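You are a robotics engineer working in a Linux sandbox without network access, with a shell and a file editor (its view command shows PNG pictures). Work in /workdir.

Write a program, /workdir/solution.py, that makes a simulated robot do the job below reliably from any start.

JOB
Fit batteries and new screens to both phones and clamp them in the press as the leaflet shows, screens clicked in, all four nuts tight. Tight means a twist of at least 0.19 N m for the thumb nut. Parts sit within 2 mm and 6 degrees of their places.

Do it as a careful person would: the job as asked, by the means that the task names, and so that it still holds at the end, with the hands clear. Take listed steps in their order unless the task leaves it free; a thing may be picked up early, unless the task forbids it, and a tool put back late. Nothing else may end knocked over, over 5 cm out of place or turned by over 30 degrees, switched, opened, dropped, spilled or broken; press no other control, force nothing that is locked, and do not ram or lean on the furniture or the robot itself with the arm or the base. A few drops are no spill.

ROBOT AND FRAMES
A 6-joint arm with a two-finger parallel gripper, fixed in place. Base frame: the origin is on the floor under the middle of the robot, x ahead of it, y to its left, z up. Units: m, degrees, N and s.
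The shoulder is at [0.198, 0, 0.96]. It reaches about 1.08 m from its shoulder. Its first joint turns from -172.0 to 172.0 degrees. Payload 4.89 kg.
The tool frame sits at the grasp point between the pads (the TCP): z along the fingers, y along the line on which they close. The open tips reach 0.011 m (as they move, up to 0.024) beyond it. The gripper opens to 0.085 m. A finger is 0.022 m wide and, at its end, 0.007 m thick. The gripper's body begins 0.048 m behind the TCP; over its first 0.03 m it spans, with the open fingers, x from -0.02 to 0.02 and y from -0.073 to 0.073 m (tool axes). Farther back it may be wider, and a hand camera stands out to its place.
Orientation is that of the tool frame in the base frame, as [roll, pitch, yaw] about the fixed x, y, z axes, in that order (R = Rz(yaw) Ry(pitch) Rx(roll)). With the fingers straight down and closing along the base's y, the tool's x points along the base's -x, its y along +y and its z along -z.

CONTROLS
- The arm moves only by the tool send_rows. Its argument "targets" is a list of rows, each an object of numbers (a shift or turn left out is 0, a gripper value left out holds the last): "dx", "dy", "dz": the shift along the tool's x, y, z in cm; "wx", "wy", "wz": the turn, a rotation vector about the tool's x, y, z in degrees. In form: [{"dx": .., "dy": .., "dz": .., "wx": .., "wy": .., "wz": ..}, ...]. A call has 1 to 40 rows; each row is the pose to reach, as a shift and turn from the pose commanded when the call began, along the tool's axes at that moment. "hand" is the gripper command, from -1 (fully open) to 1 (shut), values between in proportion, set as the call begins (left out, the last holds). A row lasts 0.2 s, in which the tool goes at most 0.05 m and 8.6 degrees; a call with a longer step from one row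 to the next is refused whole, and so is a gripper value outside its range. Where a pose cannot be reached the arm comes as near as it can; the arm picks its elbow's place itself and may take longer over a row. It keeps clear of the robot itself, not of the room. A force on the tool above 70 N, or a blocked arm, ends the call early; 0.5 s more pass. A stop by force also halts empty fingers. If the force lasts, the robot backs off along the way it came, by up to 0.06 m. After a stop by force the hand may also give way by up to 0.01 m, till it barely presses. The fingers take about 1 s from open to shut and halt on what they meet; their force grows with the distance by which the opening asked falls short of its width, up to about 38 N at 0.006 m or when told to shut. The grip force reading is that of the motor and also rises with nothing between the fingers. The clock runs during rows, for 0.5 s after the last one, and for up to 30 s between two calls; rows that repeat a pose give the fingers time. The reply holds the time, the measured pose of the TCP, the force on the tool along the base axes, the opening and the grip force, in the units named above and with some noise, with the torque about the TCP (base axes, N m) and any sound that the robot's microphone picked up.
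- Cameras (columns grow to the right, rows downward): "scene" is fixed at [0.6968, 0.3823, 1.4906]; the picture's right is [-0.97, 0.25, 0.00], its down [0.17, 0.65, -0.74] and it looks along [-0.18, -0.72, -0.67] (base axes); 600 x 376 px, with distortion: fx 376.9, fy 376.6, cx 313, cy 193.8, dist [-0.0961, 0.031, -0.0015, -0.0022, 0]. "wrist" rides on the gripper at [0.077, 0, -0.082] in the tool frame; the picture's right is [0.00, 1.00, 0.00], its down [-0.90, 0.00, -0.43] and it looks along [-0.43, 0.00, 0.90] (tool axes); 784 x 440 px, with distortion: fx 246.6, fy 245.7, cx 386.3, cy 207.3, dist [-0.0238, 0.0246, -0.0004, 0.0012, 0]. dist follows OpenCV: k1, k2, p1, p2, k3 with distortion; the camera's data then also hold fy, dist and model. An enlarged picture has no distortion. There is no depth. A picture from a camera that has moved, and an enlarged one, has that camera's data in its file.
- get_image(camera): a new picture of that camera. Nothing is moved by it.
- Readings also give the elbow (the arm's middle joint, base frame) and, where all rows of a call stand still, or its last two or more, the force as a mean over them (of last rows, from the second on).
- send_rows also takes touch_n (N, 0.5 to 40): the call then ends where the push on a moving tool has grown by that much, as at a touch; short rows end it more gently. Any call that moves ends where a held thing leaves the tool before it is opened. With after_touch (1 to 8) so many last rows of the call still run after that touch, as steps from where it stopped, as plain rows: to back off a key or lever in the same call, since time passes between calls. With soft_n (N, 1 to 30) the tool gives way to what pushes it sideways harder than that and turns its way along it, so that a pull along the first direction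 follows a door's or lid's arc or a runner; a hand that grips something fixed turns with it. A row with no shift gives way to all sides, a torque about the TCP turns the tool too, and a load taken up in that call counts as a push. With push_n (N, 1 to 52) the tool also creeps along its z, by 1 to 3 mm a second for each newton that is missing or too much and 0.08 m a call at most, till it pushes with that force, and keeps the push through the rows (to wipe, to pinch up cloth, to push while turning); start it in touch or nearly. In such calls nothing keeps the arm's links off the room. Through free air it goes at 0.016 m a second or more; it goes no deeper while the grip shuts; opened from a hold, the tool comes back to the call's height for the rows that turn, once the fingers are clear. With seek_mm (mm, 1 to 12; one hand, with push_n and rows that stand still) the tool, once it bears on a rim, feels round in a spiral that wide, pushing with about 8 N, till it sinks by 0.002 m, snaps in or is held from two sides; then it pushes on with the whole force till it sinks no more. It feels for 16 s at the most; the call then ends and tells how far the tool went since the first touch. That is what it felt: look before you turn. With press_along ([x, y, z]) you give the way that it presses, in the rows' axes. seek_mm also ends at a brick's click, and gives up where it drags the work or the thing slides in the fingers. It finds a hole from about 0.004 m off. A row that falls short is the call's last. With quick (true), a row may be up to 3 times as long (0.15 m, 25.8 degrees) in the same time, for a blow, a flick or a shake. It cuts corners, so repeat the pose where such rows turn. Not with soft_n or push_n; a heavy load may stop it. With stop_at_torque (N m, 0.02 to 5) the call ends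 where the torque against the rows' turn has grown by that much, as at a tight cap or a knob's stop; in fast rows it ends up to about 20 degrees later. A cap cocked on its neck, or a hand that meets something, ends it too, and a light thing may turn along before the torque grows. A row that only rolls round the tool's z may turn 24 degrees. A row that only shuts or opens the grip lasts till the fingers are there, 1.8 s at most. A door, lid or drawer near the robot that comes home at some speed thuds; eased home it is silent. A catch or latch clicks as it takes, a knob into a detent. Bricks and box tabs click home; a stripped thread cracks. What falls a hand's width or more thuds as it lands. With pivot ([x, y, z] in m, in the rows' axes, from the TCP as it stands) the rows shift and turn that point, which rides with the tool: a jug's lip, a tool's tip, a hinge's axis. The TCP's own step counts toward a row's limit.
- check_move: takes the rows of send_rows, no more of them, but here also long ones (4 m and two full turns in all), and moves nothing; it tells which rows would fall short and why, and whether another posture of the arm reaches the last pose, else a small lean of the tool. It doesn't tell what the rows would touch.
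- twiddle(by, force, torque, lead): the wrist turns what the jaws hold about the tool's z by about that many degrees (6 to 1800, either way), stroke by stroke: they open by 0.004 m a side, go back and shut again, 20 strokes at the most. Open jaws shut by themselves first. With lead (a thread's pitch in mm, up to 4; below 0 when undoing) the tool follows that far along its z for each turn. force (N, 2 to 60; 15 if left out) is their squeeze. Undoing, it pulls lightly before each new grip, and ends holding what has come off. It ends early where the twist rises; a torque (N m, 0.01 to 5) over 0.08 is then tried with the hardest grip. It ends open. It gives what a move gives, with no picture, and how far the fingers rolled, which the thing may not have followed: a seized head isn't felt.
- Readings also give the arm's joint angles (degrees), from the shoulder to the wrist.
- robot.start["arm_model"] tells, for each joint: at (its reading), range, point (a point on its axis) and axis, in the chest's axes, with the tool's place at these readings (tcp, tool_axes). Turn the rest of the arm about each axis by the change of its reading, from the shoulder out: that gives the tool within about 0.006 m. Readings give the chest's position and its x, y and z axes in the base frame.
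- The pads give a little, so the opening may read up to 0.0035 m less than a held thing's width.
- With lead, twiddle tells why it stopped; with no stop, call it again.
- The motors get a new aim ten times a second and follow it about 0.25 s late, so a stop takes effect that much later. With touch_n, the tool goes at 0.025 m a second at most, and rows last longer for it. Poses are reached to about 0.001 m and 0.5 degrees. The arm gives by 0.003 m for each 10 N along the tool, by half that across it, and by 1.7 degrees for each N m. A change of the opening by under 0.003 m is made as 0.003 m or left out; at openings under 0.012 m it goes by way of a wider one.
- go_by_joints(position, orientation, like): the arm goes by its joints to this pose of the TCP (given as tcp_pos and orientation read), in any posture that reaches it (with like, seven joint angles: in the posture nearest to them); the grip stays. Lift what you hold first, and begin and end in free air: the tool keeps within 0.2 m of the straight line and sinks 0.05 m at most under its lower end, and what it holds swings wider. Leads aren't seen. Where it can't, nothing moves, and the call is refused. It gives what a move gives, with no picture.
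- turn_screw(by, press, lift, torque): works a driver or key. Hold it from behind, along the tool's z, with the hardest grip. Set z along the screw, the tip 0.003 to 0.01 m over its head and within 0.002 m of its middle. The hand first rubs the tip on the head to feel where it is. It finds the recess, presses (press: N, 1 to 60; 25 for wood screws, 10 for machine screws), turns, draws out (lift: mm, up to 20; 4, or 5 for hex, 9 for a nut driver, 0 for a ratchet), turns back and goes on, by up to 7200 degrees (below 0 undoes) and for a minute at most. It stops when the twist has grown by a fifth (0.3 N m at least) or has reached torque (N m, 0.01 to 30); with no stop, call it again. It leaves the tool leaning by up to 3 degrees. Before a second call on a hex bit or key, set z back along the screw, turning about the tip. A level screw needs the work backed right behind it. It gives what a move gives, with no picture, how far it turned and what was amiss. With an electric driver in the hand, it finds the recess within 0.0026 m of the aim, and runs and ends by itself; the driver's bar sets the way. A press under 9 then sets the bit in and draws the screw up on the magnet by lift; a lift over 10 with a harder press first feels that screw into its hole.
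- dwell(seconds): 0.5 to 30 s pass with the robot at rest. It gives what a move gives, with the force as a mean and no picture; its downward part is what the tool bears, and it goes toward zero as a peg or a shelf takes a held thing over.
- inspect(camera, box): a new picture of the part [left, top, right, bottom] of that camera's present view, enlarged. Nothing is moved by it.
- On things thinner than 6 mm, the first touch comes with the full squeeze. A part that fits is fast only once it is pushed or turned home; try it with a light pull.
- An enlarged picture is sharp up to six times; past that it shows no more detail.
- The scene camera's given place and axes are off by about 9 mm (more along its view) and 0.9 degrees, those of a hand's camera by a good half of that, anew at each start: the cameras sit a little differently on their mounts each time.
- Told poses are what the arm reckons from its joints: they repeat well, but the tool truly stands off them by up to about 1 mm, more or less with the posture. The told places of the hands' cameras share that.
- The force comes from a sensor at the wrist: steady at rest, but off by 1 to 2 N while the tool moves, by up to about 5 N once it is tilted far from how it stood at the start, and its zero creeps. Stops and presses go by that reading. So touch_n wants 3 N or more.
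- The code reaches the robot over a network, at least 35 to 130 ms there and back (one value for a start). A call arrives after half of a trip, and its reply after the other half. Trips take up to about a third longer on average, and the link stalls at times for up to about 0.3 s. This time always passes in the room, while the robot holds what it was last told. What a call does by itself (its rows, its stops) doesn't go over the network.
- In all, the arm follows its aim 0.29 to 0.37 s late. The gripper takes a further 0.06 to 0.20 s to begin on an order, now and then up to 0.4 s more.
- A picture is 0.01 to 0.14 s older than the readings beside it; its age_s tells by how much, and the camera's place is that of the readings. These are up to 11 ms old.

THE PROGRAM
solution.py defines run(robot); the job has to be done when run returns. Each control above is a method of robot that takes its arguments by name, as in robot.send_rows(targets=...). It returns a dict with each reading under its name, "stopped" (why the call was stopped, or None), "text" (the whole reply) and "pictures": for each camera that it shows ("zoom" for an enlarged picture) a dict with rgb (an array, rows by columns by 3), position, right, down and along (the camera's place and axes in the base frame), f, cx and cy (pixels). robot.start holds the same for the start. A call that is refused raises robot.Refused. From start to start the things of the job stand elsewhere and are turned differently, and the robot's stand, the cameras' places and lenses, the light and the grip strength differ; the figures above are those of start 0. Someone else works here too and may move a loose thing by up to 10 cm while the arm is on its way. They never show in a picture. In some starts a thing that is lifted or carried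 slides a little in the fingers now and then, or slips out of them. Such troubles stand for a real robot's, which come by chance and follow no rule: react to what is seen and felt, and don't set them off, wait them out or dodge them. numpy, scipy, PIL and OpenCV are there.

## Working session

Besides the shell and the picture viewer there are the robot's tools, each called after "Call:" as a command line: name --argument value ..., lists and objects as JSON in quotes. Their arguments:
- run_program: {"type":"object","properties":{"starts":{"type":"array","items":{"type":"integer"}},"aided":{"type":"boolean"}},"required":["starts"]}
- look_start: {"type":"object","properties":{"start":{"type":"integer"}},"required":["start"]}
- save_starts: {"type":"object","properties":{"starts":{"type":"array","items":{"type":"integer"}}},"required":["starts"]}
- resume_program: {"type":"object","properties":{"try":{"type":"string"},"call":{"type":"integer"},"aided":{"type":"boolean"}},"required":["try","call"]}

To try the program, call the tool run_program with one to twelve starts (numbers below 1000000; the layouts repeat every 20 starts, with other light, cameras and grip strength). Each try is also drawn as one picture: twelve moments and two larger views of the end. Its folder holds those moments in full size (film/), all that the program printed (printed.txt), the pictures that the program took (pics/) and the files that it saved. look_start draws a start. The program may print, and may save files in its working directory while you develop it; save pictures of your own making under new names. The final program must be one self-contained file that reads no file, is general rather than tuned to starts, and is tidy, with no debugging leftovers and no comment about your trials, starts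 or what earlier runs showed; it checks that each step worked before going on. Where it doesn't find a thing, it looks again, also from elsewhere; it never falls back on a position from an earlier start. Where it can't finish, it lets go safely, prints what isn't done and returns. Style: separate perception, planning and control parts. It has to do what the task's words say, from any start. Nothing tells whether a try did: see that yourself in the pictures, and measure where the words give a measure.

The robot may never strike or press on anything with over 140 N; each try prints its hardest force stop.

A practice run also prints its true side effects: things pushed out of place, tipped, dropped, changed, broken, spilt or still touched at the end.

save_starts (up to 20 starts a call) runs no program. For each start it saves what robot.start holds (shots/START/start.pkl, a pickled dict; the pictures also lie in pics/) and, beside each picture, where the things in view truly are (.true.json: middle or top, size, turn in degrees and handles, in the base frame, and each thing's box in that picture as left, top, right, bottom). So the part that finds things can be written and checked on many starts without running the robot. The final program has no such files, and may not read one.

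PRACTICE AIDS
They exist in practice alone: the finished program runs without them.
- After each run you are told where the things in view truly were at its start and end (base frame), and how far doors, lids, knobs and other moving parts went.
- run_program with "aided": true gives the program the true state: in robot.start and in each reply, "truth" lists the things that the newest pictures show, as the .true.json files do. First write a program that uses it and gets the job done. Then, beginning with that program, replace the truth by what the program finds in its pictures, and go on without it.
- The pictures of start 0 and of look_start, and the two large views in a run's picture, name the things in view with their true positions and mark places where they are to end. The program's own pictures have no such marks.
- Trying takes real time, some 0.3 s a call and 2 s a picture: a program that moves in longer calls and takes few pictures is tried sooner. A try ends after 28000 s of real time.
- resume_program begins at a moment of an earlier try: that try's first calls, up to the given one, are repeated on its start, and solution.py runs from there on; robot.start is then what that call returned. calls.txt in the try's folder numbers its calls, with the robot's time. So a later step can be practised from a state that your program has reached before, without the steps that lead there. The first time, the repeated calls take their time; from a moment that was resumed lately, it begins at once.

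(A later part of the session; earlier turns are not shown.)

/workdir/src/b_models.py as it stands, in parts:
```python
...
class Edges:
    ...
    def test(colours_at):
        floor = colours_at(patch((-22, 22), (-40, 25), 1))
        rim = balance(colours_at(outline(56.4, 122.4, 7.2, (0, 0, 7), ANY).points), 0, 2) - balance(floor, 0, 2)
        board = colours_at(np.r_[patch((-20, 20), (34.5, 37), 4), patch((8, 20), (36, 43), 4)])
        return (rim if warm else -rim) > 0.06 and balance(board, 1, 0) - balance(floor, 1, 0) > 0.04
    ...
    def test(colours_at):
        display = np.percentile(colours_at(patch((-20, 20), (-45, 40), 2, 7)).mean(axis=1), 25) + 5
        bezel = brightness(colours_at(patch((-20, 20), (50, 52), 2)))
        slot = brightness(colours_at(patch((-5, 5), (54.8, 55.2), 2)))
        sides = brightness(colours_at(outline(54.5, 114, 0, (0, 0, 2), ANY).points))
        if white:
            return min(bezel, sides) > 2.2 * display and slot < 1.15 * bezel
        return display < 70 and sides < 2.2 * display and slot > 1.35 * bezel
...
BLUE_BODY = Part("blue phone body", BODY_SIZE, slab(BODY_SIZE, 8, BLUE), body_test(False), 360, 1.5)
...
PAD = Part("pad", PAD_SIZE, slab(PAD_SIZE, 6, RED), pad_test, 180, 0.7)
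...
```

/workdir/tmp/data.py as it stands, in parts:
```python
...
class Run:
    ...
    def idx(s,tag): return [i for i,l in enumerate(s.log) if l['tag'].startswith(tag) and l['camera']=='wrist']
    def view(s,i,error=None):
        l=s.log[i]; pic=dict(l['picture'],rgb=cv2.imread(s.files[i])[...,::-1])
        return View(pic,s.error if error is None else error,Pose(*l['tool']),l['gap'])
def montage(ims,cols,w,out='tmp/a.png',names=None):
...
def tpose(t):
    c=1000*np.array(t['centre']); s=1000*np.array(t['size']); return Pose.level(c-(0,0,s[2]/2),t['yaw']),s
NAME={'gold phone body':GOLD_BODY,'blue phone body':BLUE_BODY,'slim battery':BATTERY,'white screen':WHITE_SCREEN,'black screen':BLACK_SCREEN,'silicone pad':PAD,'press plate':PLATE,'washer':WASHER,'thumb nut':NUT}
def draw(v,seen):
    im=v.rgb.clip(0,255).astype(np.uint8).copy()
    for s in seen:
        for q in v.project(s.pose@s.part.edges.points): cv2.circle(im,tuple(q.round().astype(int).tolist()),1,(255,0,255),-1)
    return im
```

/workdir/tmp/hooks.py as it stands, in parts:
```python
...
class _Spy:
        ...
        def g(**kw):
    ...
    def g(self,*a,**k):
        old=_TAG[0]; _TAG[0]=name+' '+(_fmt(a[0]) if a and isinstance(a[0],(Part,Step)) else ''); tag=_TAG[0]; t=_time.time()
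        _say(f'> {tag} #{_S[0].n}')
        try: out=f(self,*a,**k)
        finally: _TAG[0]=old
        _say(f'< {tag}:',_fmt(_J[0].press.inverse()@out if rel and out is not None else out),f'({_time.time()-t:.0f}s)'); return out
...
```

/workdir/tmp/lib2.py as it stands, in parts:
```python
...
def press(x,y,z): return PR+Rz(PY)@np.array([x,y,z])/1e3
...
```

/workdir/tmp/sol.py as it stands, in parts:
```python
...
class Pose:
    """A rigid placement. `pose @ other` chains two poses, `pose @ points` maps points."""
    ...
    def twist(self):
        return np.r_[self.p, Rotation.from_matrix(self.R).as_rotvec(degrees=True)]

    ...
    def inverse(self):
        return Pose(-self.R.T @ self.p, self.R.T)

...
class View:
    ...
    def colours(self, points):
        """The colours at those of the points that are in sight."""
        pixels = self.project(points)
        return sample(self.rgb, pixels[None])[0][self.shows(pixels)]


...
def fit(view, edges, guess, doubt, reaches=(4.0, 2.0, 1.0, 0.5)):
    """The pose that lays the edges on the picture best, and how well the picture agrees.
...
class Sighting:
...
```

```bash
cd /workdir && cat src/f_job.py tmp/hooks.py tmp/main1.py tmp/data.py
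```

```text
# ======================================================================================
# The job
# ======================================================================================

@dataclass(frozen=True)
class Step:
    """A part and where it goes: x, y and the height of its underside in the frame of the press."""
    part: Part
    place: tuple
    entry: float        # how high above its place it is lined up
    release: float      # by how much the fingers open to let it go

    def __str__(self):
        end = {0: "", 1: " at the back", -1: " at the front"}[int(np.sign(self.place[1])) * (self.part.symmetry == 0)]
        return f"{self.part.name}{end} in the {'gold' if self.place[0] < 0 else 'blue'} bay"


BAYS = (-BAY_OFFSET, BAY_OFFSET)
STUDS = [(bay, end) for bay in BAYS for end in (-STUD_OFFSET, STUD_OFFSET)]
STEPS = ([Step(body, (bay, 0, 0), 9, 6) for body, bay in zip((GOLD_BODY, BLUE_BODY), BAYS)]
         + [Step(BATTERY, (bay, -9, 1), 9, 4) for bay in BAYS]
         + [Step(screen, (bay, 0, 7), 6, 6) for screen, bay in zip((WHITE_SCREEN, BLACK_SCREEN), BAYS)]
         + [Step(PAD, (bay, 0, 8), 6, 6) for bay in BAYS]
         + [Step(PLATE, (bay, 0, 13), 24, 6) for bay in BAYS]
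         + [Step(WASHER, (*stud, 21), 16, 6) for stud in STUDS]
         + [Step(NUT, (*stud, 29.5), 8, 8) for stud in STUDS])

SURVEYS = ([(x, y, 390, 0) for x, y in ((-330, -90), (-330, 140), (0, 100), (330, 140), (330, -90), (0, -100))],
           [(x, y, 290, 25) for x, ys in ((-440, (-130, 60, 250)), (-220, (250, 60, -130)), (0, (-130, 60)),
                                          (220, (-130, 60, 250)), (440, (250, 60, -130))) for y in ys])


class Job:
    def __init__(self, robot):
        self.robot = robot
        self.arm = Arm(robot)
        self.reach = Reach(robot.start)
        self.camera = Camera(robot, self.arm)
        self.press = self.planner = None
        self.loose = []         # sightings of parts that are still to be fitted
        self.done = []          # steps

    # ---- moving

    def go(self, goal, **options):
        """Travel through free air; tell whether the tool got there."""
        nuts_on = any(step.part is NUT for step in self.done)
        height = self.press.p[2] + tip_reach(0) + (56 if nuts_on else 44)
        return not any(self.arm.move(pose, **options) for pose in self.planner.route(self.arm.aim, goal, height))

    def look(self, target, distance, points, swing=0.0, lean=0.0):
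        """A picture of the points, from a distance to the target; None if there is no place to take it from."""
        tool = self.planner.viewpoint(target, distance, swing, lean)
        if tool is None or not self.go(tool, gap=FULL_GAP):
            return None
        return self.camera.shoot(points)

    # ---- getting to know the bench

    def set_up(self):
        self.arm.move(self.arm.aim.at_height(max(self.arm.aim.p[2], BENCH_HEIGHT + 320)), gap=FULL_GAP)
        self.press = self.find_press()
        self.planner = Planner(self.reach, self.camera, self.press)
        self.find_leaflet()
        self.calibrate()

    def find_press(self):
        mat = find_mat(self.robot)
        here = self.arm.aim.p
        bearing = np.degrees(np.arctan2(*(here if mat is None else mat)[1::-1]))
        for swing in (0, -25, 25, -50, 50, -80, 80):
            outwards = turn("z", bearing + swing)[:, 0]
            tool = Pose(560 * outwards + (0, 0, BENCH_HEIGHT + 340), pointing_down(bearing + swing + 180, 8))
            self.arm.move(tool)
            press = find_press(self.camera.shoot(), (*(650 * outwards[:2]), BENCH_HEIGHT), 450)
            if press is not None:
                return Pose.level(press.p, press.yaw)
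        raise Trouble("the press was not found")

    def find_leaflet(self):
        for x, lean in ((0, -48), (-80, -40), (80, -40)):
            self.arm.move(self.camera.stand_to_see(self.press @ (x, 220, 70), self.planner.heading, lean, 400))
            leaflet = find_leaflet(self.camera.shoot(), self.press)
            if leaflet is not None:
                self.planner.add_leaflet(leaflet)
                return

    def calibrate(self):
        """Look at the press from many sides to find where it is, and where the camera really sits."""
        views, sightings = [], []
        for swing, lean, distance in ((0, 0, 340), (0, -33, 260), (-45, -25, 200), (-80, 0, 300), (-30, 27, 240),
                                      (30, 27, 200), (80, 0, 200), (45, -25, 280), (0, -8, 190)):
            view = self.look(self.press.p, distance, self.press @ box_corners((-115, 115), (-105, 105), [0]), swing, lean)
            seen = view and find_press(view, self.press.p, 130)
            if seen:
                views.append(view)
                sightings.append(seen)
        if len(views) < 5:
            raise Trouble("the press could not be seen well enough")
        self.press, miss = self.camera.calibrate(views, sightings)
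        leaflet, self.planner = self.planner.leaflet, Planner(self.reach, self.camera, self.press)
        if leaflet is not None:
            self.planner.add_leaflet(leaflet)

    # ---- finding parts

    def seat(self, step):
        return self.press @ Pose(step.place)

    def note(self, sightings):
        """Remember sightings, apart from those of parts that are already fitted."""
        def is_fitted(seen):
            return any(step.part is seen.part and length((self.seat(step).p - seen.pose.p)[:2]) < 10 for step in self.done)

        self.loose = distinct(self.loose + [seen for seen in sightings if not is_fitted(seen)])

    def scan(self, parts, centre, distance, swing=0.0, levels=(-5,)):
        """Look over the bench round a point and note the parts of these kinds."""
        half = 0.46 * distance
        view = self.look(centre, distance, centre + box_corners([0], (-half, half), [0]) @ turn("z", self.press.yaw + swing).T, swing)
        for level in levels if view else ():
            self.note(search(view, parts, centre, 1.7 * half, self.press.p[2] + level, self.press.yaw, least=0.55))

    def survey(self, parts, stations, enough):
        for x, y, distance, swing in stations:
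            if not enough():
                self.scan(parts, self.press @ (x, y, 0), distance, swing)

    def look_closely(self, part, pose, swing=0.0):
        """Look down on a part that is thought to lie at a pose; None if it isn't there."""
        view = self.look(pose @ (0, 0, part.size[2]), 150 + 0.35 * part.size[1], pose @ part.corners(25), swing)
        found = search(view, [part], pose.p, part.size[1] / 2 + 30, pose.p[2], self.press.yaw, least=0.72,
                       doubt=(5, 5, 8, 6, 6, 5)) if view else []
        return min(found, key=lambda seen: length(seen.pose.p - pose.p), default=None)

    def locate(self, step):
        """The pose of a loose part for this step, seen from close above."""
        part, seat = step.part, self.seat(step)

        def rumours():
            return [seen for seen in self.loose if seen.part is part]

        for stations in (*SURVEYS, SURVEYS[0], []):
            while rumours():
                rumour = min(rumours(), key=lambda seen: length(seen.pose.p - seat.p) + 1000 * max(0, 0.85 - seen.agreement))
                self.loose.remove(rumour)
                seen = self.look_closely(part, rumour.pose)
                if seen:
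                    return seen.pose
            self.survey([part], stations, enough=lambda: any(seen.agreement > 0.85 for seen in rumours()))
        raise Trouble(f"no {part.name} was found")

    def at_rest(self, pose):
        """The pose laid flat on the ribs, a board, the mat or the press if it is about so, else None."""
        x, y, z = self.press.inverse() @ pose.p
        on_press = abs(x) < PRESS_SIZE[0] / 2 and abs(y) < PRESS_SIZE[1] / 2
        level = min([0.0] if on_press else [RIB_LEVEL, BOARD_LEVEL, MAT_LEVEL], key=lambda level: abs(level - z))
        return Pose.level(self.press @ (x, y, level), pose.yaw) if abs(level - z) < 2.5 else None

    # ---- handling

    def pick(self, part, pose):
        """Take the part; return how it lies in the tool's frame, or None if that failed."""
        flat = self.at_rest(pose) if pose.tilt < (3 if part.symmetry else 12) else None
        pose, doubt = (flat, (3, 3, 0.02, 0.02, 0.02, 3)) if flat else (pose, (3, 3, 3, 3, 3, 3))
        others = [solid_of(seen.part, seen.pose) for seen in self.loose if seen.agreement > 0.85]
        grasps = self.planner.grasps(part, pose, others)
        if not grasps:
            raise Trouble(f"the {part.name} lies out of reach")
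        grasp, hold = grasps[0], grasps[0].tool.inverse() @ pose
        if not self.go(grasp.tool.raised(part.size[2] + 14), gap=grasp.opening):
            return None
        seen = recognise(self.camera.shoot(pose @ part.corners(8)), part, pose, doubt)
        if seen is None:
            return None
        tool = seen.pose @ hold.inverse()
        self.arm.move(tool.raised(part.size[2] + 5))
        self.arm.move(tool, step=2.5, touch_n=5.0)
        if self.arm.pose.p[2] - tool.p[2] > 0.45 * part.size[2] + 0.5:
            return None
        hold = self.arm.pose.inverse() @ seen.pose
        self.arm.grip(part.size[0] - part.squeeze)
        if not self.arm.holds or abs(self.arm.gap - part.size[0] + 1) > 2.5:
            self.arm.grip(grasp.opening)
            return None
        self.arm.move(self.arm.aim.raised(12), step=6.0)
        return hold if self.arm.holds else None

    def measure_hold(self, part, hold):
        """How the part lies in the fingers now; None if it can't be made out."""
        view = self.camera.shoot(self.arm.pose @ hold @ part.corners(10))
        best = None
        for shift, pitch in ((0, 0), (6, 0), (-6, 0), (0, 7), (0, -7), (14, 0), (-14, 0), (0, 15), (0, -15)):
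            guess = view.tool @ hold @ Pose((0, shift, 0), turn("x", pitch))
            seen = recognise(view, part, guess, (1, 5, 2, 4 if part.symmetry else 0.3, 0.1, 0.5), least=0.55)
            if seen and (best is None or seen.agreement > best.agreement + 0.05):
                best = seen
            if best and best.agreement > 0.8:
                break
        return best and view.tool.inverse() @ best.pose

    def place(self, step, hold):
        """Set the held part in its place and let go; tell whether it got there in the fingers."""
        part, seat = step.part, self.seat(step)
        if part.symmetry == 0:
            seat = min((seat @ Pose.level((0, 0, 0), yaw) for yaw in range(-90, 91, 15)),
                       key=lambda pose: abs(wrap((pose @ hold.inverse()).yaw - self.planner.heading)))
        above = seat.raised(step.entry)
        if not self.go(above @ hold.inverse()) or not self.arm.holds:
            return False
        hold = self.measure_hold(part, hold) or hold
        self.arm.move(above @ hold.inverse())
        self.arm.lower(seat.raised(-2) @ hold.inverse())
        self.short = (self.arm.pose @ hold).p[2] - seat.p[2]
        self.arm.grip(part.size[0] + step.release)
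        self.arm.move(self.arm.aim.raised(step.entry + 10))
        return True

    def inspect_step(self, step):
        """How the part lies relative to its place, from above; None if it isn't seen there."""
        part, seat = step.part, self.seat(step)
        view = self.look(seat @ (0, 0, part.size[2]), 150 + 0.35 * part.size[1], seat @ part.corners(12))
        seen = view and recognise(view, part, seat, (2, 2, 2, 2, 2, 2), least=0.6)
        return seen and seat.inverse() @ seen.pose

    def click_screen(self, step):
        """Press the screen home with the shut fingertips."""
        top = self.seat(step) @ Pose((0, 0, step.part.size[2] + tip_reach(0)), pointing_down(270))
        self.go(top.raised(8), gap=0.5)
        self.arm.lower(top.raised(-4), force=4.0)
        clicked = False
        while not clicked and self.arm.force[2] < 55:
            self.arm.send([self.arm.aim.raised(-2)] * 3)
            clicked = self.arm.heard("snap")
        self.arm.move(top.raised(15), step=8.0)
        return clicked

    def start_nut(self, step):
        tool = self.seat(step) @ Pose((0, 0, 3 + tip_reach(NUT.size[0])), pointing_down(270))
        self.go(tool.raised(20), gap=NUT.size[0] + 12)
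        self.arm.move(tool, step=2.5, touch_n=5.0)
        self.arm.twiddle(720, 15, 0.05)
        self.arm.move(self.arm.aim.raised(25))

    def fit_part(self, step):
        for _ in range(4):
            pose = self.locate(step)
            hold = self.pick(step.part, pose)
            if hold is not None and self.place(step, hold):
                offset = self.inspect_step(step)
                if offset is not None and length(offset.p[:2]) < 2:
                    return
            self.scan([step.part], self.arm.pose.at_height(self.press.p[2]).p, 300, levels=(-1, -14, 10, 22))
        raise Trouble(f"the {step} could not be fitted")

    def assemble(self):
        self.survey(PARTS, SURVEYS[0], enough=lambda: False)
        for step in STEPS:
            self.fit_part(step)
            if step.part in (WHITE_SCREEN, BLACK_SCREEN) and not self.click_screen(step):
                raise Trouble(f"the {step} did not click in")
            self.done.append(step)
            if step.part is NUT:
                self.start_nut(step)


import pickle as _pk, time as _time, traceback as _tb
np.set_printoptions(precision=2,suppress=True,linewidth=220)
_LOG=[]; _TAG=['']; _F=open('trace.txt','w'); _S=[None]; _J=[None]
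def _say(*a): print(*a,file=_F,flush=True)
_STD=('clock','tcp_pos','orientation','wrist_force','ft_torque','finger_gap','grip_force','joint angles','elbow','chest position','chest axes',"joints allow a turn about the tool's z of",'mean force')
class _Spy:
    def __init__(s,r): s.r=r; s.start=r.start; s.Refused=r.Refused; s.truth=r.start.get('truth'); s.n=0; _S[0]=s; s.clock=0
    def __getattr__(s,name):
        f=getattr(s.r,name)
        def g(**kw):
            out=f(**kw); s.n+=1
            if name=='inspect':
                s.truth=out.get('truth')
                _LOG.append(dict(tag=_TAG[0],call=s.n,camera=kw['camera'],picture={k:v for k,v in out['pictures']['zoom'].items() if k!='rgb'},truth=s.truth))
                _say(f'    #{s.n} picture {len(_LOG)-1}')
            else:
                s.clock=out['clock']
                extra=[l.replace("the force on the tool changed by as much as was asked; the commanded pose now lies on the row's line, as far along as the tool got",'touch') for l in out['text'].split('\n') if l.split(':')[0] not in _STD and not l.startswith('truth')]
                p=1000*np.array(out['tcp_pos']); P=_J[0].press if _J[0] else None
                if P is not None: p=P.inverse()@p
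                _say(f"    #{s.n} {out['clock']} {name[:4]} {({k:(round(v,2) if isinstance(v,float) else v) for k,v in kw.items() if k!='targets'})} p{p.round(1)} F{np.array(out.get('mean force',out['wrist_force'])).round(1)} T{out['ft_torque'][2]} gap {out['finger_gap']*1000:.1f}/{out['grip_force']}",*(['!!']+extra if extra else []))
            return out
        return g
def _fmt(x):
    P=_J[0].press
    if isinstance(x,Pose): return str(x.twist())
    if isinstance(x,Sighting): return f'<{x.part.name} {(P.inverse()@x.pose).twist()} {x.agreement:.2f}>'
    if isinstance(x,Part): return x.name
    if isinstance(x,Step): return str(x)
    if isinstance(x,(list,tuple)): return '['+', '.join(_fmt(y) for y in x[:6])+']'
    if isinstance(x,(View,)) or callable(x): return '.'
    return str(x.round(1) if isinstance(x,np.ndarray) else x)
def _trace(cls,name,rel=False):
    f=getattr(cls,name)
    def g(self,*a,**k):
        old=_TAG[0]; _TAG[0]=name+' '+(_fmt(a[0]) if a and isinstance(a[0],(Part,Step)) else ''); tag=_TAG[0]; t=_time.time()
        _say(f'> {tag} #{_S[0].n}')
        try: out=f(self,*a,**k)
        finally: _TAG[0]=old
        _say(f'< {tag}:',_fmt(_J[0].press.inverse()@out if rel and out is not None else out),f'({_time.time()-t:.0f}s)'); return out
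    setattr(cls,name,g)
for _n in ('find_leaflet','calibrate','scan','look_closely','pick','measure_hold','place','inspect_step','click_screen','start_nut','fit_part','tighten','run_down','nut_height','recover','feel','put_down','seat_battery','final_check'):
    if hasattr(Job,_n): _trace(Job,_n)
_shoot=Camera.shoot
def _shoot2(self,*a,**k):
    v=_shoot(self,*a,**k); _LOG[-1].update(tool=(v.tool.p,v.tool.R),gap=self.arm.gap); return v
Camera.shoot=_shoot2
_rec=recognise
def recognise(view,part,guess,*a,**k):
    out=_rec(view,part,guess,*a,**k)
    if not _TAG[0].startswith(('scan','look_cl')):
        _LOG[-1].setdefault('fits',[]).append((part.name,(guess.p,guess.R),out and (out.pose.p,out.pose.R),out and out.agreement))
        _say('      fit',out and ((guess.inverse()@out.pose).twist(),round(float(out.agreement),2)))
    return out
_init=Job.__init__
def _init2(self,robot): _J[0]=self; _init(self,_Spy(robot))
Job.__init__=_init2
def _dump(job):
    _pk.dump(dict(log=_LOG,error=job.camera.error,press=None if job.press is None else (job.press.p,job.press.R),leaflet=job.planner and job.planner.leaflet and (job.planner.leaflet.p,job.planner.leaflet.R)),open('log.pkl','wb'))
def run(robot):
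    t0=_time.time(); job=Job(robot)
    try:
        job.set_up(); _say('PRESS',job.press.p,job.press.yaw,job.camera.error,job.planner.leaflet and (job.press.inverse()@job.planner.leaflet).twist())
        top=job.press@Pose((0,0,tip_reach(0)),pointing_down(270)); job.go(top.raised(6),gap=0.5); job.arm.lower(top.raised(-3),4.0); _say('TOUCH',job.arm.pose.p-top.p,job.arm.force); job.arm.move(top.raised(30))
        job.assemble()
    except Exception as e:
        _say(_tb.format_exc()); print('FAILED',repr(e))
    finally:
        _dump(job); print(len(job.done),'steps; wall',round(_time.time()-t0))
import sys,pickle,glob,time,os; sys.path.insert(0,'/workdir/tmp')
from sol import *
np.set_printoptions(precision=2,suppress=True,linewidth=220)
class Run:
    def __init__(s,d):
        s.d=d; x=pickle.load(open(d+'/log.pkl','rb')); s.x=x; s.log=x['log']; s.error=x['error']; s.press=Pose(*x['press']) if x['press'] else None
        s.files=sorted(glob.glob(d+'/pics/*_zoom.png'),key=lambda f:int(os.path.basename(f).split('_')[0])); assert len(s.files)==len(s.log),(len(s.files),len(s.log))
    def idx(s,tag): return [i for i,l in enumerate(s.log) if l['tag'].startswith(tag) and l['camera']=='wrist']
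    def view(s,i,error=None):
        l=s.log[i]; pic=dict(l['picture'],rgb=cv2.imread(s.files[i])[...,::-1])
        return View(pic,s.error if error is None else error,Pose(*l['tool']),l['gap'])
def montage(ims,cols,w,out='tmp/a.png',names=None):
    o=[]
    for k,im in enumerate(ims):
        im=cv2.resize(np.ascontiguousarray(im[...,::-1]).clip(0,255).astype(np.uint8),(w,int(im.shape[0]*w/im.shape[1])),interpolation=cv2.INTER_AREA)
        if names: cv2.putText(im,str(names[k]),(3,12),0,0.42,(0,0,0),3); cv2.putText(im,str(names[k]),(3,12),0,0.42,(0,255,255),1)
        o.append(im)
    h=max(i.shape[0] for i in o); o=[np.pad(i,((0,h-i.shape[0]),(0,0),(0,0))) for i in o]
    while len(o)%cols: o.append(o[0]*0)
    cv2.imwrite(out,np.vstack([np.hstack(o[i:i+cols]) for i in range(0,len(o),cols)]))
def flat(v,pose,hx,hy,z,res):
    xs=np.arange(-hx,hx,res); ys=np.arange(hy,-hy,-res); X,Y=np.meshgrid(xs,ys)
    return sample(v.rgb,v.project(pose@np.dstack([X,Y,0*X+z])))
def tpose(t):
    c=1000*np.array(t['centre']); s=1000*np.array(t['size']); return Pose.level(c-(0,0,s[2]/2),t['yaw']),s
NAME={'gold phone body':GOLD_BODY,'blue phone body':BLUE_BODY,'slim battery':BATTERY,'white screen':WHITE_SCREEN,'black screen':BLACK_SCREEN,'silicone pad':PAD,'press plate':PLATE,'washer':WASHER,'thumb nut':NUT}
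def draw(v,seen):
    im=v.rgb.clip(0,255).astype(np.uint8).copy()
    for s in seen:
        for q in v.project(s.pose@s.part.edges.points): cv2.circle(im,tuple(q.round().astype(int).tolist()),1,(255,0,255),-1)
    return im
```

```bash
cd /workdir && ls runs/017_start24 && grep -v '^    #' runs/017_start24/trace.txt | cut -c1-200 | tail -50; grep -h -E 'PRESS|TOUCH' runs/017*/trace.txt
```

```text
calls.txt
film
film.png
log.pkl
pics
printed.txt
solution.py
trace.txt
      fit (array([-0.11, -0.08, -0.82, -0.21, -0.03,  0.1 ]), 1.0)
< measure_hold gold phone body: [  -0.03    0.48   21.26  127.06 -127.49   -0.3 ] (1s)
< place gold phone body in the gold bay: True (8s)
> inspect_step gold phone body in the gold bay #60
      fit (array([ 0.33, -0.15,  0.1 ,  0.14, -0.17,  0.09]), 1.0)
< inspect_step gold phone body in the gold bay: [ 0.33 -0.15  0.1   0.14 -0.17  0.09] (2s)
< fit_part gold phone body in the gold bay: None (22s)
> fit_part blue phone body in the blue bay #63
> look_closely blue phone body #63
< look_closely blue phone body: <blue phone body [ 183.66 -125.79   -1.67   -0.01   -0.19    0.04] 1.00> (2s)
> pick blue phone body #65
      fit None
< pick blue phone body: None (2s)
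> scan  #68
< scan : None (3s)
> look_closely blue phone body #71
< look_closely blue phone body: <blue phone body [ 183.81 -125.79   -1.71    0.03   -0.48    0.03] 1.00> (2s)
> pick blue phone body #73
      fit None
< pick blue phone body: None (2s)
> scan  #76
< scan : None (3s)
> look_closely blue phone body #79
< look_closely blue phone body: <blue phone body [ 183.61 -125.71   -1.69    0.08   -0.26    0.04] 1.00> (2s)
> pick blue phone body #81
      fit None
< pick blue phone body: None (2s)
> scan  #84
< scan : None (4s)
> look_closely blue phone body #87
< look_closely blue phone body: <blue phone body [ 183.54 -125.64   -1.68    0.11   -0.45    0.06] 1.00> (2s)
> pick blue phone body #89
      fit None
< pick blue phone body: None (2s)
> scan  #92
< scan : None (5s)
Traceback (most recent call last):
  File "solution.py", line 1146, in run
    job.assemble()
    ~~~~~~~~~~~~^^
  File "solution.py", line 1074, in assemble
    self.fit_part(step)
    ~~~~~~~~~~~~~^^^^^^
  File "solution.py", line 1119, in g
    try: out=f(self,*a,**k)
             ~^^^^^^^^^^^^^
  File "solution.py", line 1069, in fit_part
    raise Trouble(f"the {step} could not be fitted")
<run_path>.Trouble: the blue phone body in the blue bay could not be fitted

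PRESS [ 588.22 -390.4   753.81] -134.77572255113552 [-2.9  -1.28 -3.61  0.53 -0.53 -0.13 -0.38 -0.16 -0.12] [-80.25 198.8   -4.52   0.     0.    -4.54]
TOUCH [0.18 0.2  0.49] [-0.2  0.   0. ]
PRESS [ 446.28 -320.32  753.44] -134.90401889296274 [ 3.3   2.34 -6.94  0.68  0.17  0.6  -0.34 -0.18 -0.07] [-116.23  169.13  -10.65    0.      0.     -1.41]
TOUCH [-0.08  0.52  0.56] [0.1 0.2 0.1]
PRESS [ 587.66 -320.4   753.52] -135.43448382673023 [ 0.41 -4.29  3.54  0.08 -0.69  0.36 -0.12 -0.18 -0.22] [ 10.58 171.48  -2.75   0.     0.     3.98]
TOUCH [ 0.14 -0.1   0.38] [ 0.6 -0.5  1. ]
```

```bash
cd /workdir && grep -A14 'fit_part pad' runs/017_start45/trace.txt | cut -c1-200 | head -30; echo; grep -v '^    #' runs/017_start38/trace.txt | cut -c1-200 | tail -62 | head -50; cat > tmp/t4.py <<'E'
from data import *
r=Run('runs/017_start24'); r2=Run('runs/017_start45')
ims=[r.view(r.idx('pick blue')[0]).rgb, r.view(r.idx('pick gold')[0]).rgb, r2.view(r2.idx('pick pad')[0]).rgb, r2.view(r2.idx('look_closely pad')[0]).rgb] if r2.idx('pick pad') else [r.view(r.idx('pick blue')[0]).rgb]+[r2.view(i).rgb for i in r2.idx('look_closely pad')[:3]]
montage(ims,2,640)
E
python tmp/t4.py
```

```text
> fit_part pad in the gold bay #192
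> look_closely pad #192
    #193 261.7 send {'hand': -1.0} p[52.1 -0.2 67.9] F[-0.4 -0.4 -0.1] T0.01 gap 63.2/0.0
    #194 264.8 send {'hand': -1.0} p[-354.5  -71.5  101.1] F[-1.  -0.8 -0.2] T-0.02 gap 85.3/0.0
    #195 picture 45
< look_closely pad: <pad [-351.59 -132.86   -2.19   -0.04   -0.02   -1.59] 1.00> (3s)
> pick pad #195
    #196 266.4 send {'hand': -0.55} p[-351.5 -132.4   68.6] F[ 0.1 -0.9  0.4] T-0.01 gap 66.4/0.2
    #197 267.4 send {'hand': -0.55} p[-351.5 -132.2   38.9] F[-0.1 -0.6 -0.2] T0.01 gap 66.4/0.0
    #198 picture 46
      fit None
< pick pad: None (2s)
> scan  #198
    #199 268.6 send {'hand': -1.0} p[-351.4 -132.4   68.3] F[-0.1 -0.6  0. ] T0.0 gap 85.3/0.1
    #200 270.2 send {'hand': -1.0} p[-354.4  -71.3  209. ] F[-0.5 -0.5 -0.3] T-0.03 gap 85.3/0.1

> look_closely washer #387
< look_closely washer: <washer [-51.79 -77.94  20.51  -0.1    1.03   0.  ] 0.88> (3s)
> pick washer #391
      fit (array([-0.02,  0.55,  0.15,  0.25, -0.79, -0.  ]), 0.76)
< pick washer: None (14s)
> scan  #399
< scan : None (3s)
> look_closely washer #402
< look_closely washer: None (3s)
> look_closely washer #406
< look_closely washer: None (3s)
> scan  #411
< scan : None (3s)
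> scan  #414
< scan : None (2s)
> scan  #416
< scan : None (3s)
> scan  #418
< scan : None (2s)
> scan  #420
< scan : None (2s)
> scan  #422
< scan : None (2s)
> look_closely washer #424
< look_closely washer: None (2s)
> look_closely washer #427
< look_closely washer: <washer [-51.56 -78.    20.52  -0.36   0.68   0.  ] 0.88> (3s)
> pick washer #431
      fit (array([ 0.01,  0.41,  0.17,  0.2 , -0.48, -0.  ]), 0.73)
< pick washer: None (12s)
> scan  #439
< scan : None (4s)
> look_closely washer #442
< look_closely washer: <washer [-51.59  77.67  20.41   0.72  -0.48   0.  ] 0.95> (3s)
> pick washer #446
      fit None
< pick washer: None (4s)
> scan  #451
< scan : None (3s)
> look_closely washer #454
< look_closely washer: None (4s)
> look_closely washer #458
< look_closely washer: <washer [-333.94  -12.58   -7.52    0.47   27.41   -0.  ] 0.73> (4s)
> pick washer #463
      fit None
< pick washer: None (4s)
> scan  #467
< scan : None (3s)
Traceback (most recent call last):
  File "solution.py", line 1146, in run
```

View /workdir/tmp/a.png

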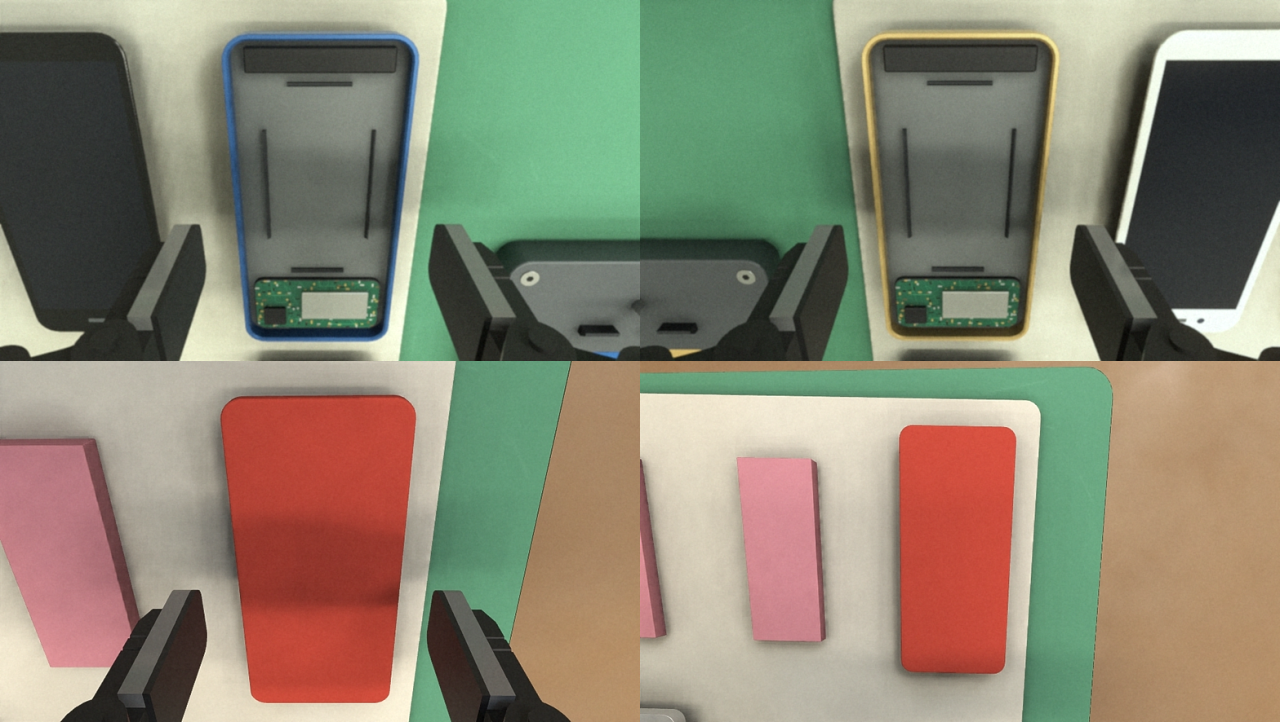

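```bash
cd /workdir && cat > tmp/t4.py <<'E'
from data import *
r=Run('runs/017_start24'); r2=Run('runs/017_start45')
ims=[]
for R,tag,part in ((r,'pick blue',BLUE_BODY),(r2,'pick pad',PAD)):
    i=R.idx(tag)[0]; v=R.view(i); g=Pose(*R.log[i]['fits'][0][1])
    for doubt in ((3,3,.02,.02,.02,3),(3,3,3,3,3,3)):
        p,a=fit(v,part.edges,g,doubt); print(part.name,(g.inverse()@p).twist(),a,part.test(lambda q:v.colours(p@q)), (R.press.inverse()@g).twist())
    ims.append(draw(v,[Sighting(part,g,0)]))
    t=[t for t in R.log[i]['truth'] if NAME.get(t['name'])is part]; print([(R.press.inverse()@tpose(x)[0]).twist() for x in t])
montage(ims,2,640)
E
python tmp/t4.py; grep -n -A60 'fit_part washer at the back in the blue' runs/017_start38/trace.txt | cut -c1-170 | head -60
```

```text
blue phone body [-0.23  0.25 -0.02 -0.   -0.   -0.02] 0.6739130434782609 True [ 183.66 -125.79   -1.      0.      0.      0.04]
blue phone body [-0.31  0.37 -0.85 -0.05 -0.18  0.02] 1.0 True [ 183.66 -125.79   -1.      0.      0.      0.04]
[array([ 183.23, -125.61,   -1.31,    0.  ,    0.  ,   -0.22])]
pad [ 0.68 -0.35 -0.04 -0.03  0.   -0.01] 0.6956521739130435 True [-351.59 -132.86   -1.      0.      0.     -1.59]
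pad [ 0.5   0.07 -1.2   0.53 -0.03  0.  ] 0.9565217391304348 True [-351.59 -132.86   -1.      0.      0.     -1.59]
[array([-353.08, -132.83,   -1.02,    0.  ,    0.  ,   -1.57]), array([ 329.37, -142.51,   -1.02,    0.  ,    0.  ,   -2.57])]
616:> fit_part washer at the back in the blue bay #368
617-> look_closely washer #368
618-    #369 486.4 send {'hand': -1.0} p[-330.7   44.6   68.1] F[ 0.6 -0.2  0.4] T0.0 gap 85.1/0.1
619-    #370 487.4 send {'hand': -1.0} p[-329.7   45.5   35.1] F[-0.2 -0.1  1.3] T-0.02 gap 85.1/0.1
620-    #371 picture 83
621-< look_closely washer: None (3s)
622-> scan  #371
623-    #372 488.6 send {'hand': -1.0} p[-329.8   45.9   68.2] F[ 0.5 -0.3  0.5] T-0.01 gap 85.1/0.1
624-    #373 490.6 send {'hand': -1.0} p[-325.4  -28.8  286.6] F[ 0.1 -0.3  0.3] T-0.03 gap 85.1/0.1
625-    #374 picture 84
626-< scan : None (3s)
627-> scan  #374
628-    #375 493.4 send {'hand': -1.0} p[-309.7  197.4  286.9] F[ 0.3 -0.3  0.7] T-0.02 gap 85.1/0.0
629-    #376 picture 85
630-< scan : None (2s)
631-> scan  #376
632-    #377 496.1 send {'hand': -1.0} p[  5.  161.4 286.7] F[0.4 0.2 0.6] T0.0 gap 85.1/0.1
633-    #378 picture 86
634-< scan : None (2s)
635-> scan  #378
636-    #379 499.1 send {'hand': -1.0} p[334.8 201.1 286.8] F[ 0.7 -0.1  0.6] T0.0 gap 85.1/0.1
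637-    #380 picture 87
638-< scan : None (3s)
639-> scan  #380
640-    #381 501.5 send {'hand': -1.0} p[334.2 -28.8 286.2] F[ 0.1 -0.8  0.7] T-0.02 gap 85.1/0.1
641-    #382 picture 88
642-< scan : None (2s)
643-> scan  #382
644-    #383 504.5 send {'hand': -1.0} p[  4.4 -39.2 286.5] F[ 0.2 -0.6  0.6] T-0.02 gap 85.1/0.0
645-    #384 picture 89
646-< scan : None (2s)
647-> look_closely washer #384
648-    #385 506.8 send {'hand': -1.0} p[ 40.2 -19.5  68.5] F[0.9 0.  0.9] T0.01 gap 85.1/0.1
649-    #386 507.9 send {'hand': -1.0} p[ 40.6 -20.4  53.7] F[ 0.3 -0.4  1. ] T-0.01 gap 85.1/0.1
650-    #387 picture 90
651-< look_closely washer: None (2s)
652-> look_closely washer #387
653-    #388 509.0 send {'hand': -1.0} p[ 40.5 -20.2  68.1] F[0.7 0.2 0.4] T0.0 gap 85.1/0.1
654-    #389 510.2 send {'hand': -1.0} p[-32.7 -18.5  68. ] F[ 0.  -0.8  0.7] T-0.04 gap 85.1/0.0
655-    #390 511.3 send {'hand': -1.0} p[-32.9 -18.8  57.1] F[ 0.1 -0.2  0.9] T-0.01 gap 85.1/0.0
656-    #391 picture 91
657-< look_closely washer: <washer [-51.79 -77.94  20.51  -0.1    1.03   0.  ] 0.88> (3s)
658-> pick washer #391
659-    #392 513.3 send {'hand': 0.3} p[-32.7 -18.8  67.9] F[0.6 0.  0.4] T-0.01 gap 29.6/0.1
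660-    #393 514.7 send {'hand': 0.3} p[-51.3 -79.7  68.4] F[ 0.9 -0.7  0.2] T0.01 gap 29.6/0.2
661-    #394 515.8 send {'hand': 0.3} p[-51.2 -79.4  61. ] F[ 0.6 -0.8  0.5] T0.03 gap 29.6/0.0
662-    #395 picture 92
663-      fit (array([-0.02,  0.55,  0.15,  0.25, -0.79, -0.  ]), 0.76)
664-    #396 516.9 send {} p[-51.6 -80.1  52.2] F[ 0.8 -0.5  1.3] T0.02 gap 29.6/0.0
665-    #397 518.3 send {'touch_n': 5.0} p[-51.6 -79.5  46.1] F[0.3 0.3 3.5] T0.01 gap 29.6/0.1
666-    #398 520.0 send {'hand': 0.67} p[-52.1 -79.   47.3] F[0.8 0.9 5.8] T0.01 gap 13.7/0.1
667-    #399 522.5 send {'hand': 0.3} p[-52.2 -79.1  48. ] F[ 0.2 -0.1  0.6] T0.0 gap 29.6/0.0
668-< pick washer: None (14s)
669-> scan  #399
670-    #400 523.5 send {'hand': -1.0} p[-51.5 -80.2  67.7] F[0.7 0.  0.1] T0.0 gap 84.4/0.1
671-    #401 525.2 send {'hand': -1.0} p[-47.7 -19.5 196.2] F[0.5 0.4 0.6] T0.0 gap 84.7/0.1
672-    #402 picture 93
673-< scan : None (3s)
674-> look_closely washer #402
675-    #403 528.0 send {'hand': -1.0} p[-31.2  97.6  67.8] F[0.7 0.3 1.2] T0.01 gap 84.7/0.0
```

View /workdir/tmp/a.png

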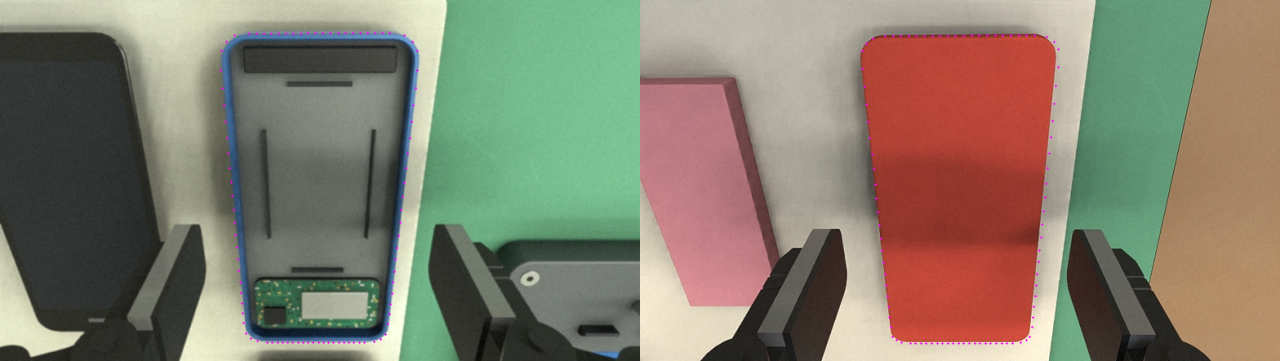

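```bash
cd /workdir && grep -n -A32 'fit_part washer at the front in the blue' runs/017_start38/trace.txt | cut -c1-170 | head -40; cat > tmp/t4.py <<'E'
from data import *
r=Run('runs/017_start38')
I=r.idx('look_closely washer')[:4]+r.idx('pick washer')[:3]+r.idx('measure_hold washer')[:1]
for i in range(len(r.log)):
    t=[t for t in r.log[i]['truth'] or [] if t['name']=='washer']
    if t and i>60 and i<86: print(i,r.log[i]['tag'][:20],[(r.press.inverse()@tpose(x)[0]).p.round(0).tolist() for x in t])
montage([r.view(i).rgb for i in I],3,520,names=I)
E
python tmp/t4.py
```

```text
579:> fit_part washer at the front in the blue bay #346
580-> look_closely washer #346
581-    #347 453.6 send {'hand': -1.0} p[-49.1 101.3  75.3] F[ 0.2 -0.1  0.5] T-0.01 gap 85.1/0.0
582-    #348 456.7 send {'hand': -1.0} p[364.2  52.7  68.2] F[0.1 0.4 0.9] T-0.01 gap 85.1/0.2
583-    #349 457.7 send {'hand': -1.0} p[364.1  53.1  45.5] F[ 0.5 -0.1  0.7] T0.0 gap 85.1/0.1
584-    #350 picture 79
585-< look_closely washer: <washer [359.17  -2.01  -1.42   0.23   1.06  -0.  ] 1.00> (3s)
586-> pick washer #350
587-    #351 459.6 send {'hand': 0.3} p[363.9  53.4  68.5] F[0.2 0.1 0.3] T-0.01 gap 30.0/0.1
588-    #352 461.7 send {'hand': 0.3} p[359.9  -2.7  67.1] F[ 1.  -0.8  0.7] T0.0 gap 30.0/0.0
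589-    #353 463.6 send {'hand': 0.3} p[359.6  -1.3  37.9] F[ 0.5 -0.6  0.9] T0.0 gap 30.0/0.1
590-    #354 picture 80
591-      fit (array([-0.06, -0.22, -0.  , -0.  , -0.  ,  0.  ]), 0.95)
592-    #355 464.7 send {} p[358.8  -2.   29.2] F[-0.1 -0.2  0.9] T0.0 gap 30.0/0.0
593-    #356 466.1 send {'touch_n': 5.0} p[358.8  -1.9  23. ] F[ 0.7 -0.9  0.6] T0.02 gap 30.0/0.0
594-    #357 467.8 send {'hand': 0.67} p[358.8  -1.9  23. ] F[ 0.7 -0.8  0.7] T0.02 gap 17.9/16.4
595-    #358 469.2 send {} p[359.   -1.8  34.8] F[ 0.1 -0.2  0.4] T0.0 gap 17.9/16.4
596-< pick washer: [   0.2    -0.24   23.96 -127.34  127.12   -0.33] (8s)
597-> place washer at the front in the blue bay #358
598-    #359 470.2 send {} p[359.2  -1.6  67.9] F[ 0.1 -0.1  0.9] T0.0 gap 17.9/16.2
599-    #360 472.7 send {} p[ 51.6 -77.6  68. ] F[ 0.1 -0.4  0.1] T0.0 gap 17.9/17.2
600-    #361 473.7 send {} p[ 51.8 -77.5  60.8] F[ 0.5 -0.4  0.8] T0.02 gap 17.9/16.4
601-> measure_hold washer #361
602-    #362 picture 81
603-      fit (array([ 0.05,  0.4 , -0.8 , -0.  , -0.  ,  0.  ]), 0.98)
604-< measure_hold washer: [  -0.2    -0.29   24.77 -127.34  127.12   -0.33] (1s)
605-    #363 474.8 send {} p[ 52.  -77.4  61.6] F[ 0.5 -0.1  0.2] T0.01 gap 17.9/16.1
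606-    #364 479.1 send {'touch_n': 6.0} p[ 51.7 -77.9  46.1] F[0.  0.2 1.4] T0.01 gap 17.9/16.3 !! stopped in row 19: touch
607-    #365 480.6 send {'hand': 0.44} p[ 51.7 -77.9  46. ] F[ 0.2 -0.3  0.7] T0.0 gap 23.9/0.0
608-    #366 481.6 send {} p[ 51.7 -77.8  71.6] F[ 0.2 -0.5  0.6] T-0.01 gap 23.9/0.1
609-< place washer at the front in the blue bay: True (14s)
610-> inspect_step washer at the front in the blue bay #366
611-    #367 483.4 send {'hand': -1.0} p[ 55.6 -19.7  75.9] F[0.  0.2 0.9] T-0.02 gap 85.1/0.0
--
615:< fit_part washer at the front in the blue bay: None (27s)
616-> fit_part washer at the back in the blue bay #368
617-> look_closely washer #368
618-    #369 486.4 send {'hand': -1.0} p[-330.7   44.6   68.1] F[ 0.6 -0.2  0.4] T0.0 gap 85.1/0.1
619-    #370 487.4 send {'hand': -1.0} p[-329.7   45.5   35.1] F[-0.2 -0.1  1.3] T-0.02 gap 85.1/0.1
620-    #371 picture 83
61 pick plate [[-326.0, -13.0, -0.0], [-376.0, -11.0, -0.0], [308.0, -5.0, -0.0], [358.0, -2.0, -0.0]]
62 measure_hold plate [[-326.0, -13.0, -0.0], [-376.0, -11.0, -0.0], [308.0, -5.0, -0.0], [358.0, -2.0, -0.0]]
63 inspect_step plate i [[-326.0, -13.0, -0.0], [-376.0, -11.0, -0.0], [308.0, -5.0, -0.0], [358.0, -2.0, -0.0]]
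64 look_closely plate [[-326.0, -13.0, -0.0], [-376.0, -11.0, -0.0], [308.0, -5.0, -0.0], [358.0, -2.0, -0.0]]
65 pick plate [[-326.0, -13.0, -0.0], [-376.0, -11.0, -0.0], [308.0, -5.0, -0.0], [358.0, -2.0, -0.0]]
66 measure_hold plate [[-326.0, -13.0, -0.0], [-376.0, -11.0, -0.0], [308.0, -5.0, -0.0], [358.0, -2.0, -0.0]]
67 inspect_step plate i [[-326.0, -13.0, -0.0], [-376.0, -11.0, -0.0], [308.0, -5.0, -0.0], [358.0, -2.0, -0.0]]
68 look_closely washer [[-326.0, -13.0, -0.0], [-376.0, -11.0, -0.0], [308.0, -5.0, -0.0], [358.0, -2.0, -0.0]]
69 pick washer [[-326.0, -13.0, -0.0], [-376.0, -11.0, -0.0], [308.0, -5.0, -0.0], [358.0, -2.0, -0.0]]
70 scan  [[-334.0, -13.0, -3.0], [-376.0, -11.0, -0.0], [308.0, -5.0, -0.0], [358.0, -2.0, -0.0]]
71 look_closely washer [[-334.0, -13.0, -3.0], [-376.0, -11.0, -0.0], [308.0, -5.0, -0.0], [358.0, -2.0, -0.0]]
72 pick washer [[-334.0, -13.0, -3.0], [-376.0, -11.0, -0.0], [308.0, -5.0, -0.0], [358.0, -2.0, -0.0]]
73 measure_hold washer [[-334.0, -13.0, -3.0], [-52.0, -77.0, 38.0], [308.0, -5.0, -0.0], [358.0, -2.0, -0.0]]
74 inspect_step washer  [[-334.0, -13.0, -3.0], [-52.0, -78.0, 22.0], [308.0, -5.0, -0.0], [358.0, -2.0, -0.0]]
75 look_closely washer [[-334.0, -13.0, -3.0], [-52.0, -78.0, 22.0], [308.0, -5.0, -0.0], [358.0, -2.0, -0.0]]
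76 pick washer [[-334.0, -13.0, -3.0], [-52.0, -78.0, 22.0], [308.0, -5.0, -0.0], [358.0, -2.0, -0.0]]
77 measure_hold washer [[-334.0, -13.0, -3.0], [-52.0, -78.0, 22.0], [-52.0, 77.0, 38.0], [358.0, -2.0, -0.0]]
78 inspect_step washer  [[-334.0, -13.0, -3.0], [-52.0, -78.0, 22.0], [-52.0, 77.0, 22.0], [358.0, -2.0, -0.0]]
79 look_closely washer [[-334.0, -13.0, -3.0], [-52.0, -78.0, 22.0], [-52.0, 77.0, 22.0], [358.0, -2.0, -0.0]]
80 pick washer [[-334.0, -13.0, -3.0], [-52.0, -78.0, 22.0], [-52.0, 77.0, 22.0], [358.0, -2.0, -0.0]]
81 measure_hold washer [[-334.0, -13.0, -3.0], [-52.0, -78.0, 22.0], [-52.0, 77.0, 22.0], [51.0, -78.0, 38.0]]
82 inspect_step washer  [[-334.0, -13.0, -3.0], [-52.0, -78.0, 22.0], [-52.0, 77.0, 22.0], [52.0, -78.0, 22.0]]
83 look_closely washer [[-334.0, -13.0, -3.0], [-52.0, -78.0, 22.0], [-52.0, 77.0, 22.0], [52.0, -78.0, 22.0]]
84 scan  [[-334.0, -13.0, -3.0], [-52.0, -78.0, 22.0], [-52.0, 77.0, 22.0], [52.0, -78.0, 22.0]]
85 scan  [[-334.0, -13.0, -3.0], [-52.0, -78.0, 22.0], [-52.0, 77.0, 22.0], [52.0, -78.0, 22.0]]
```

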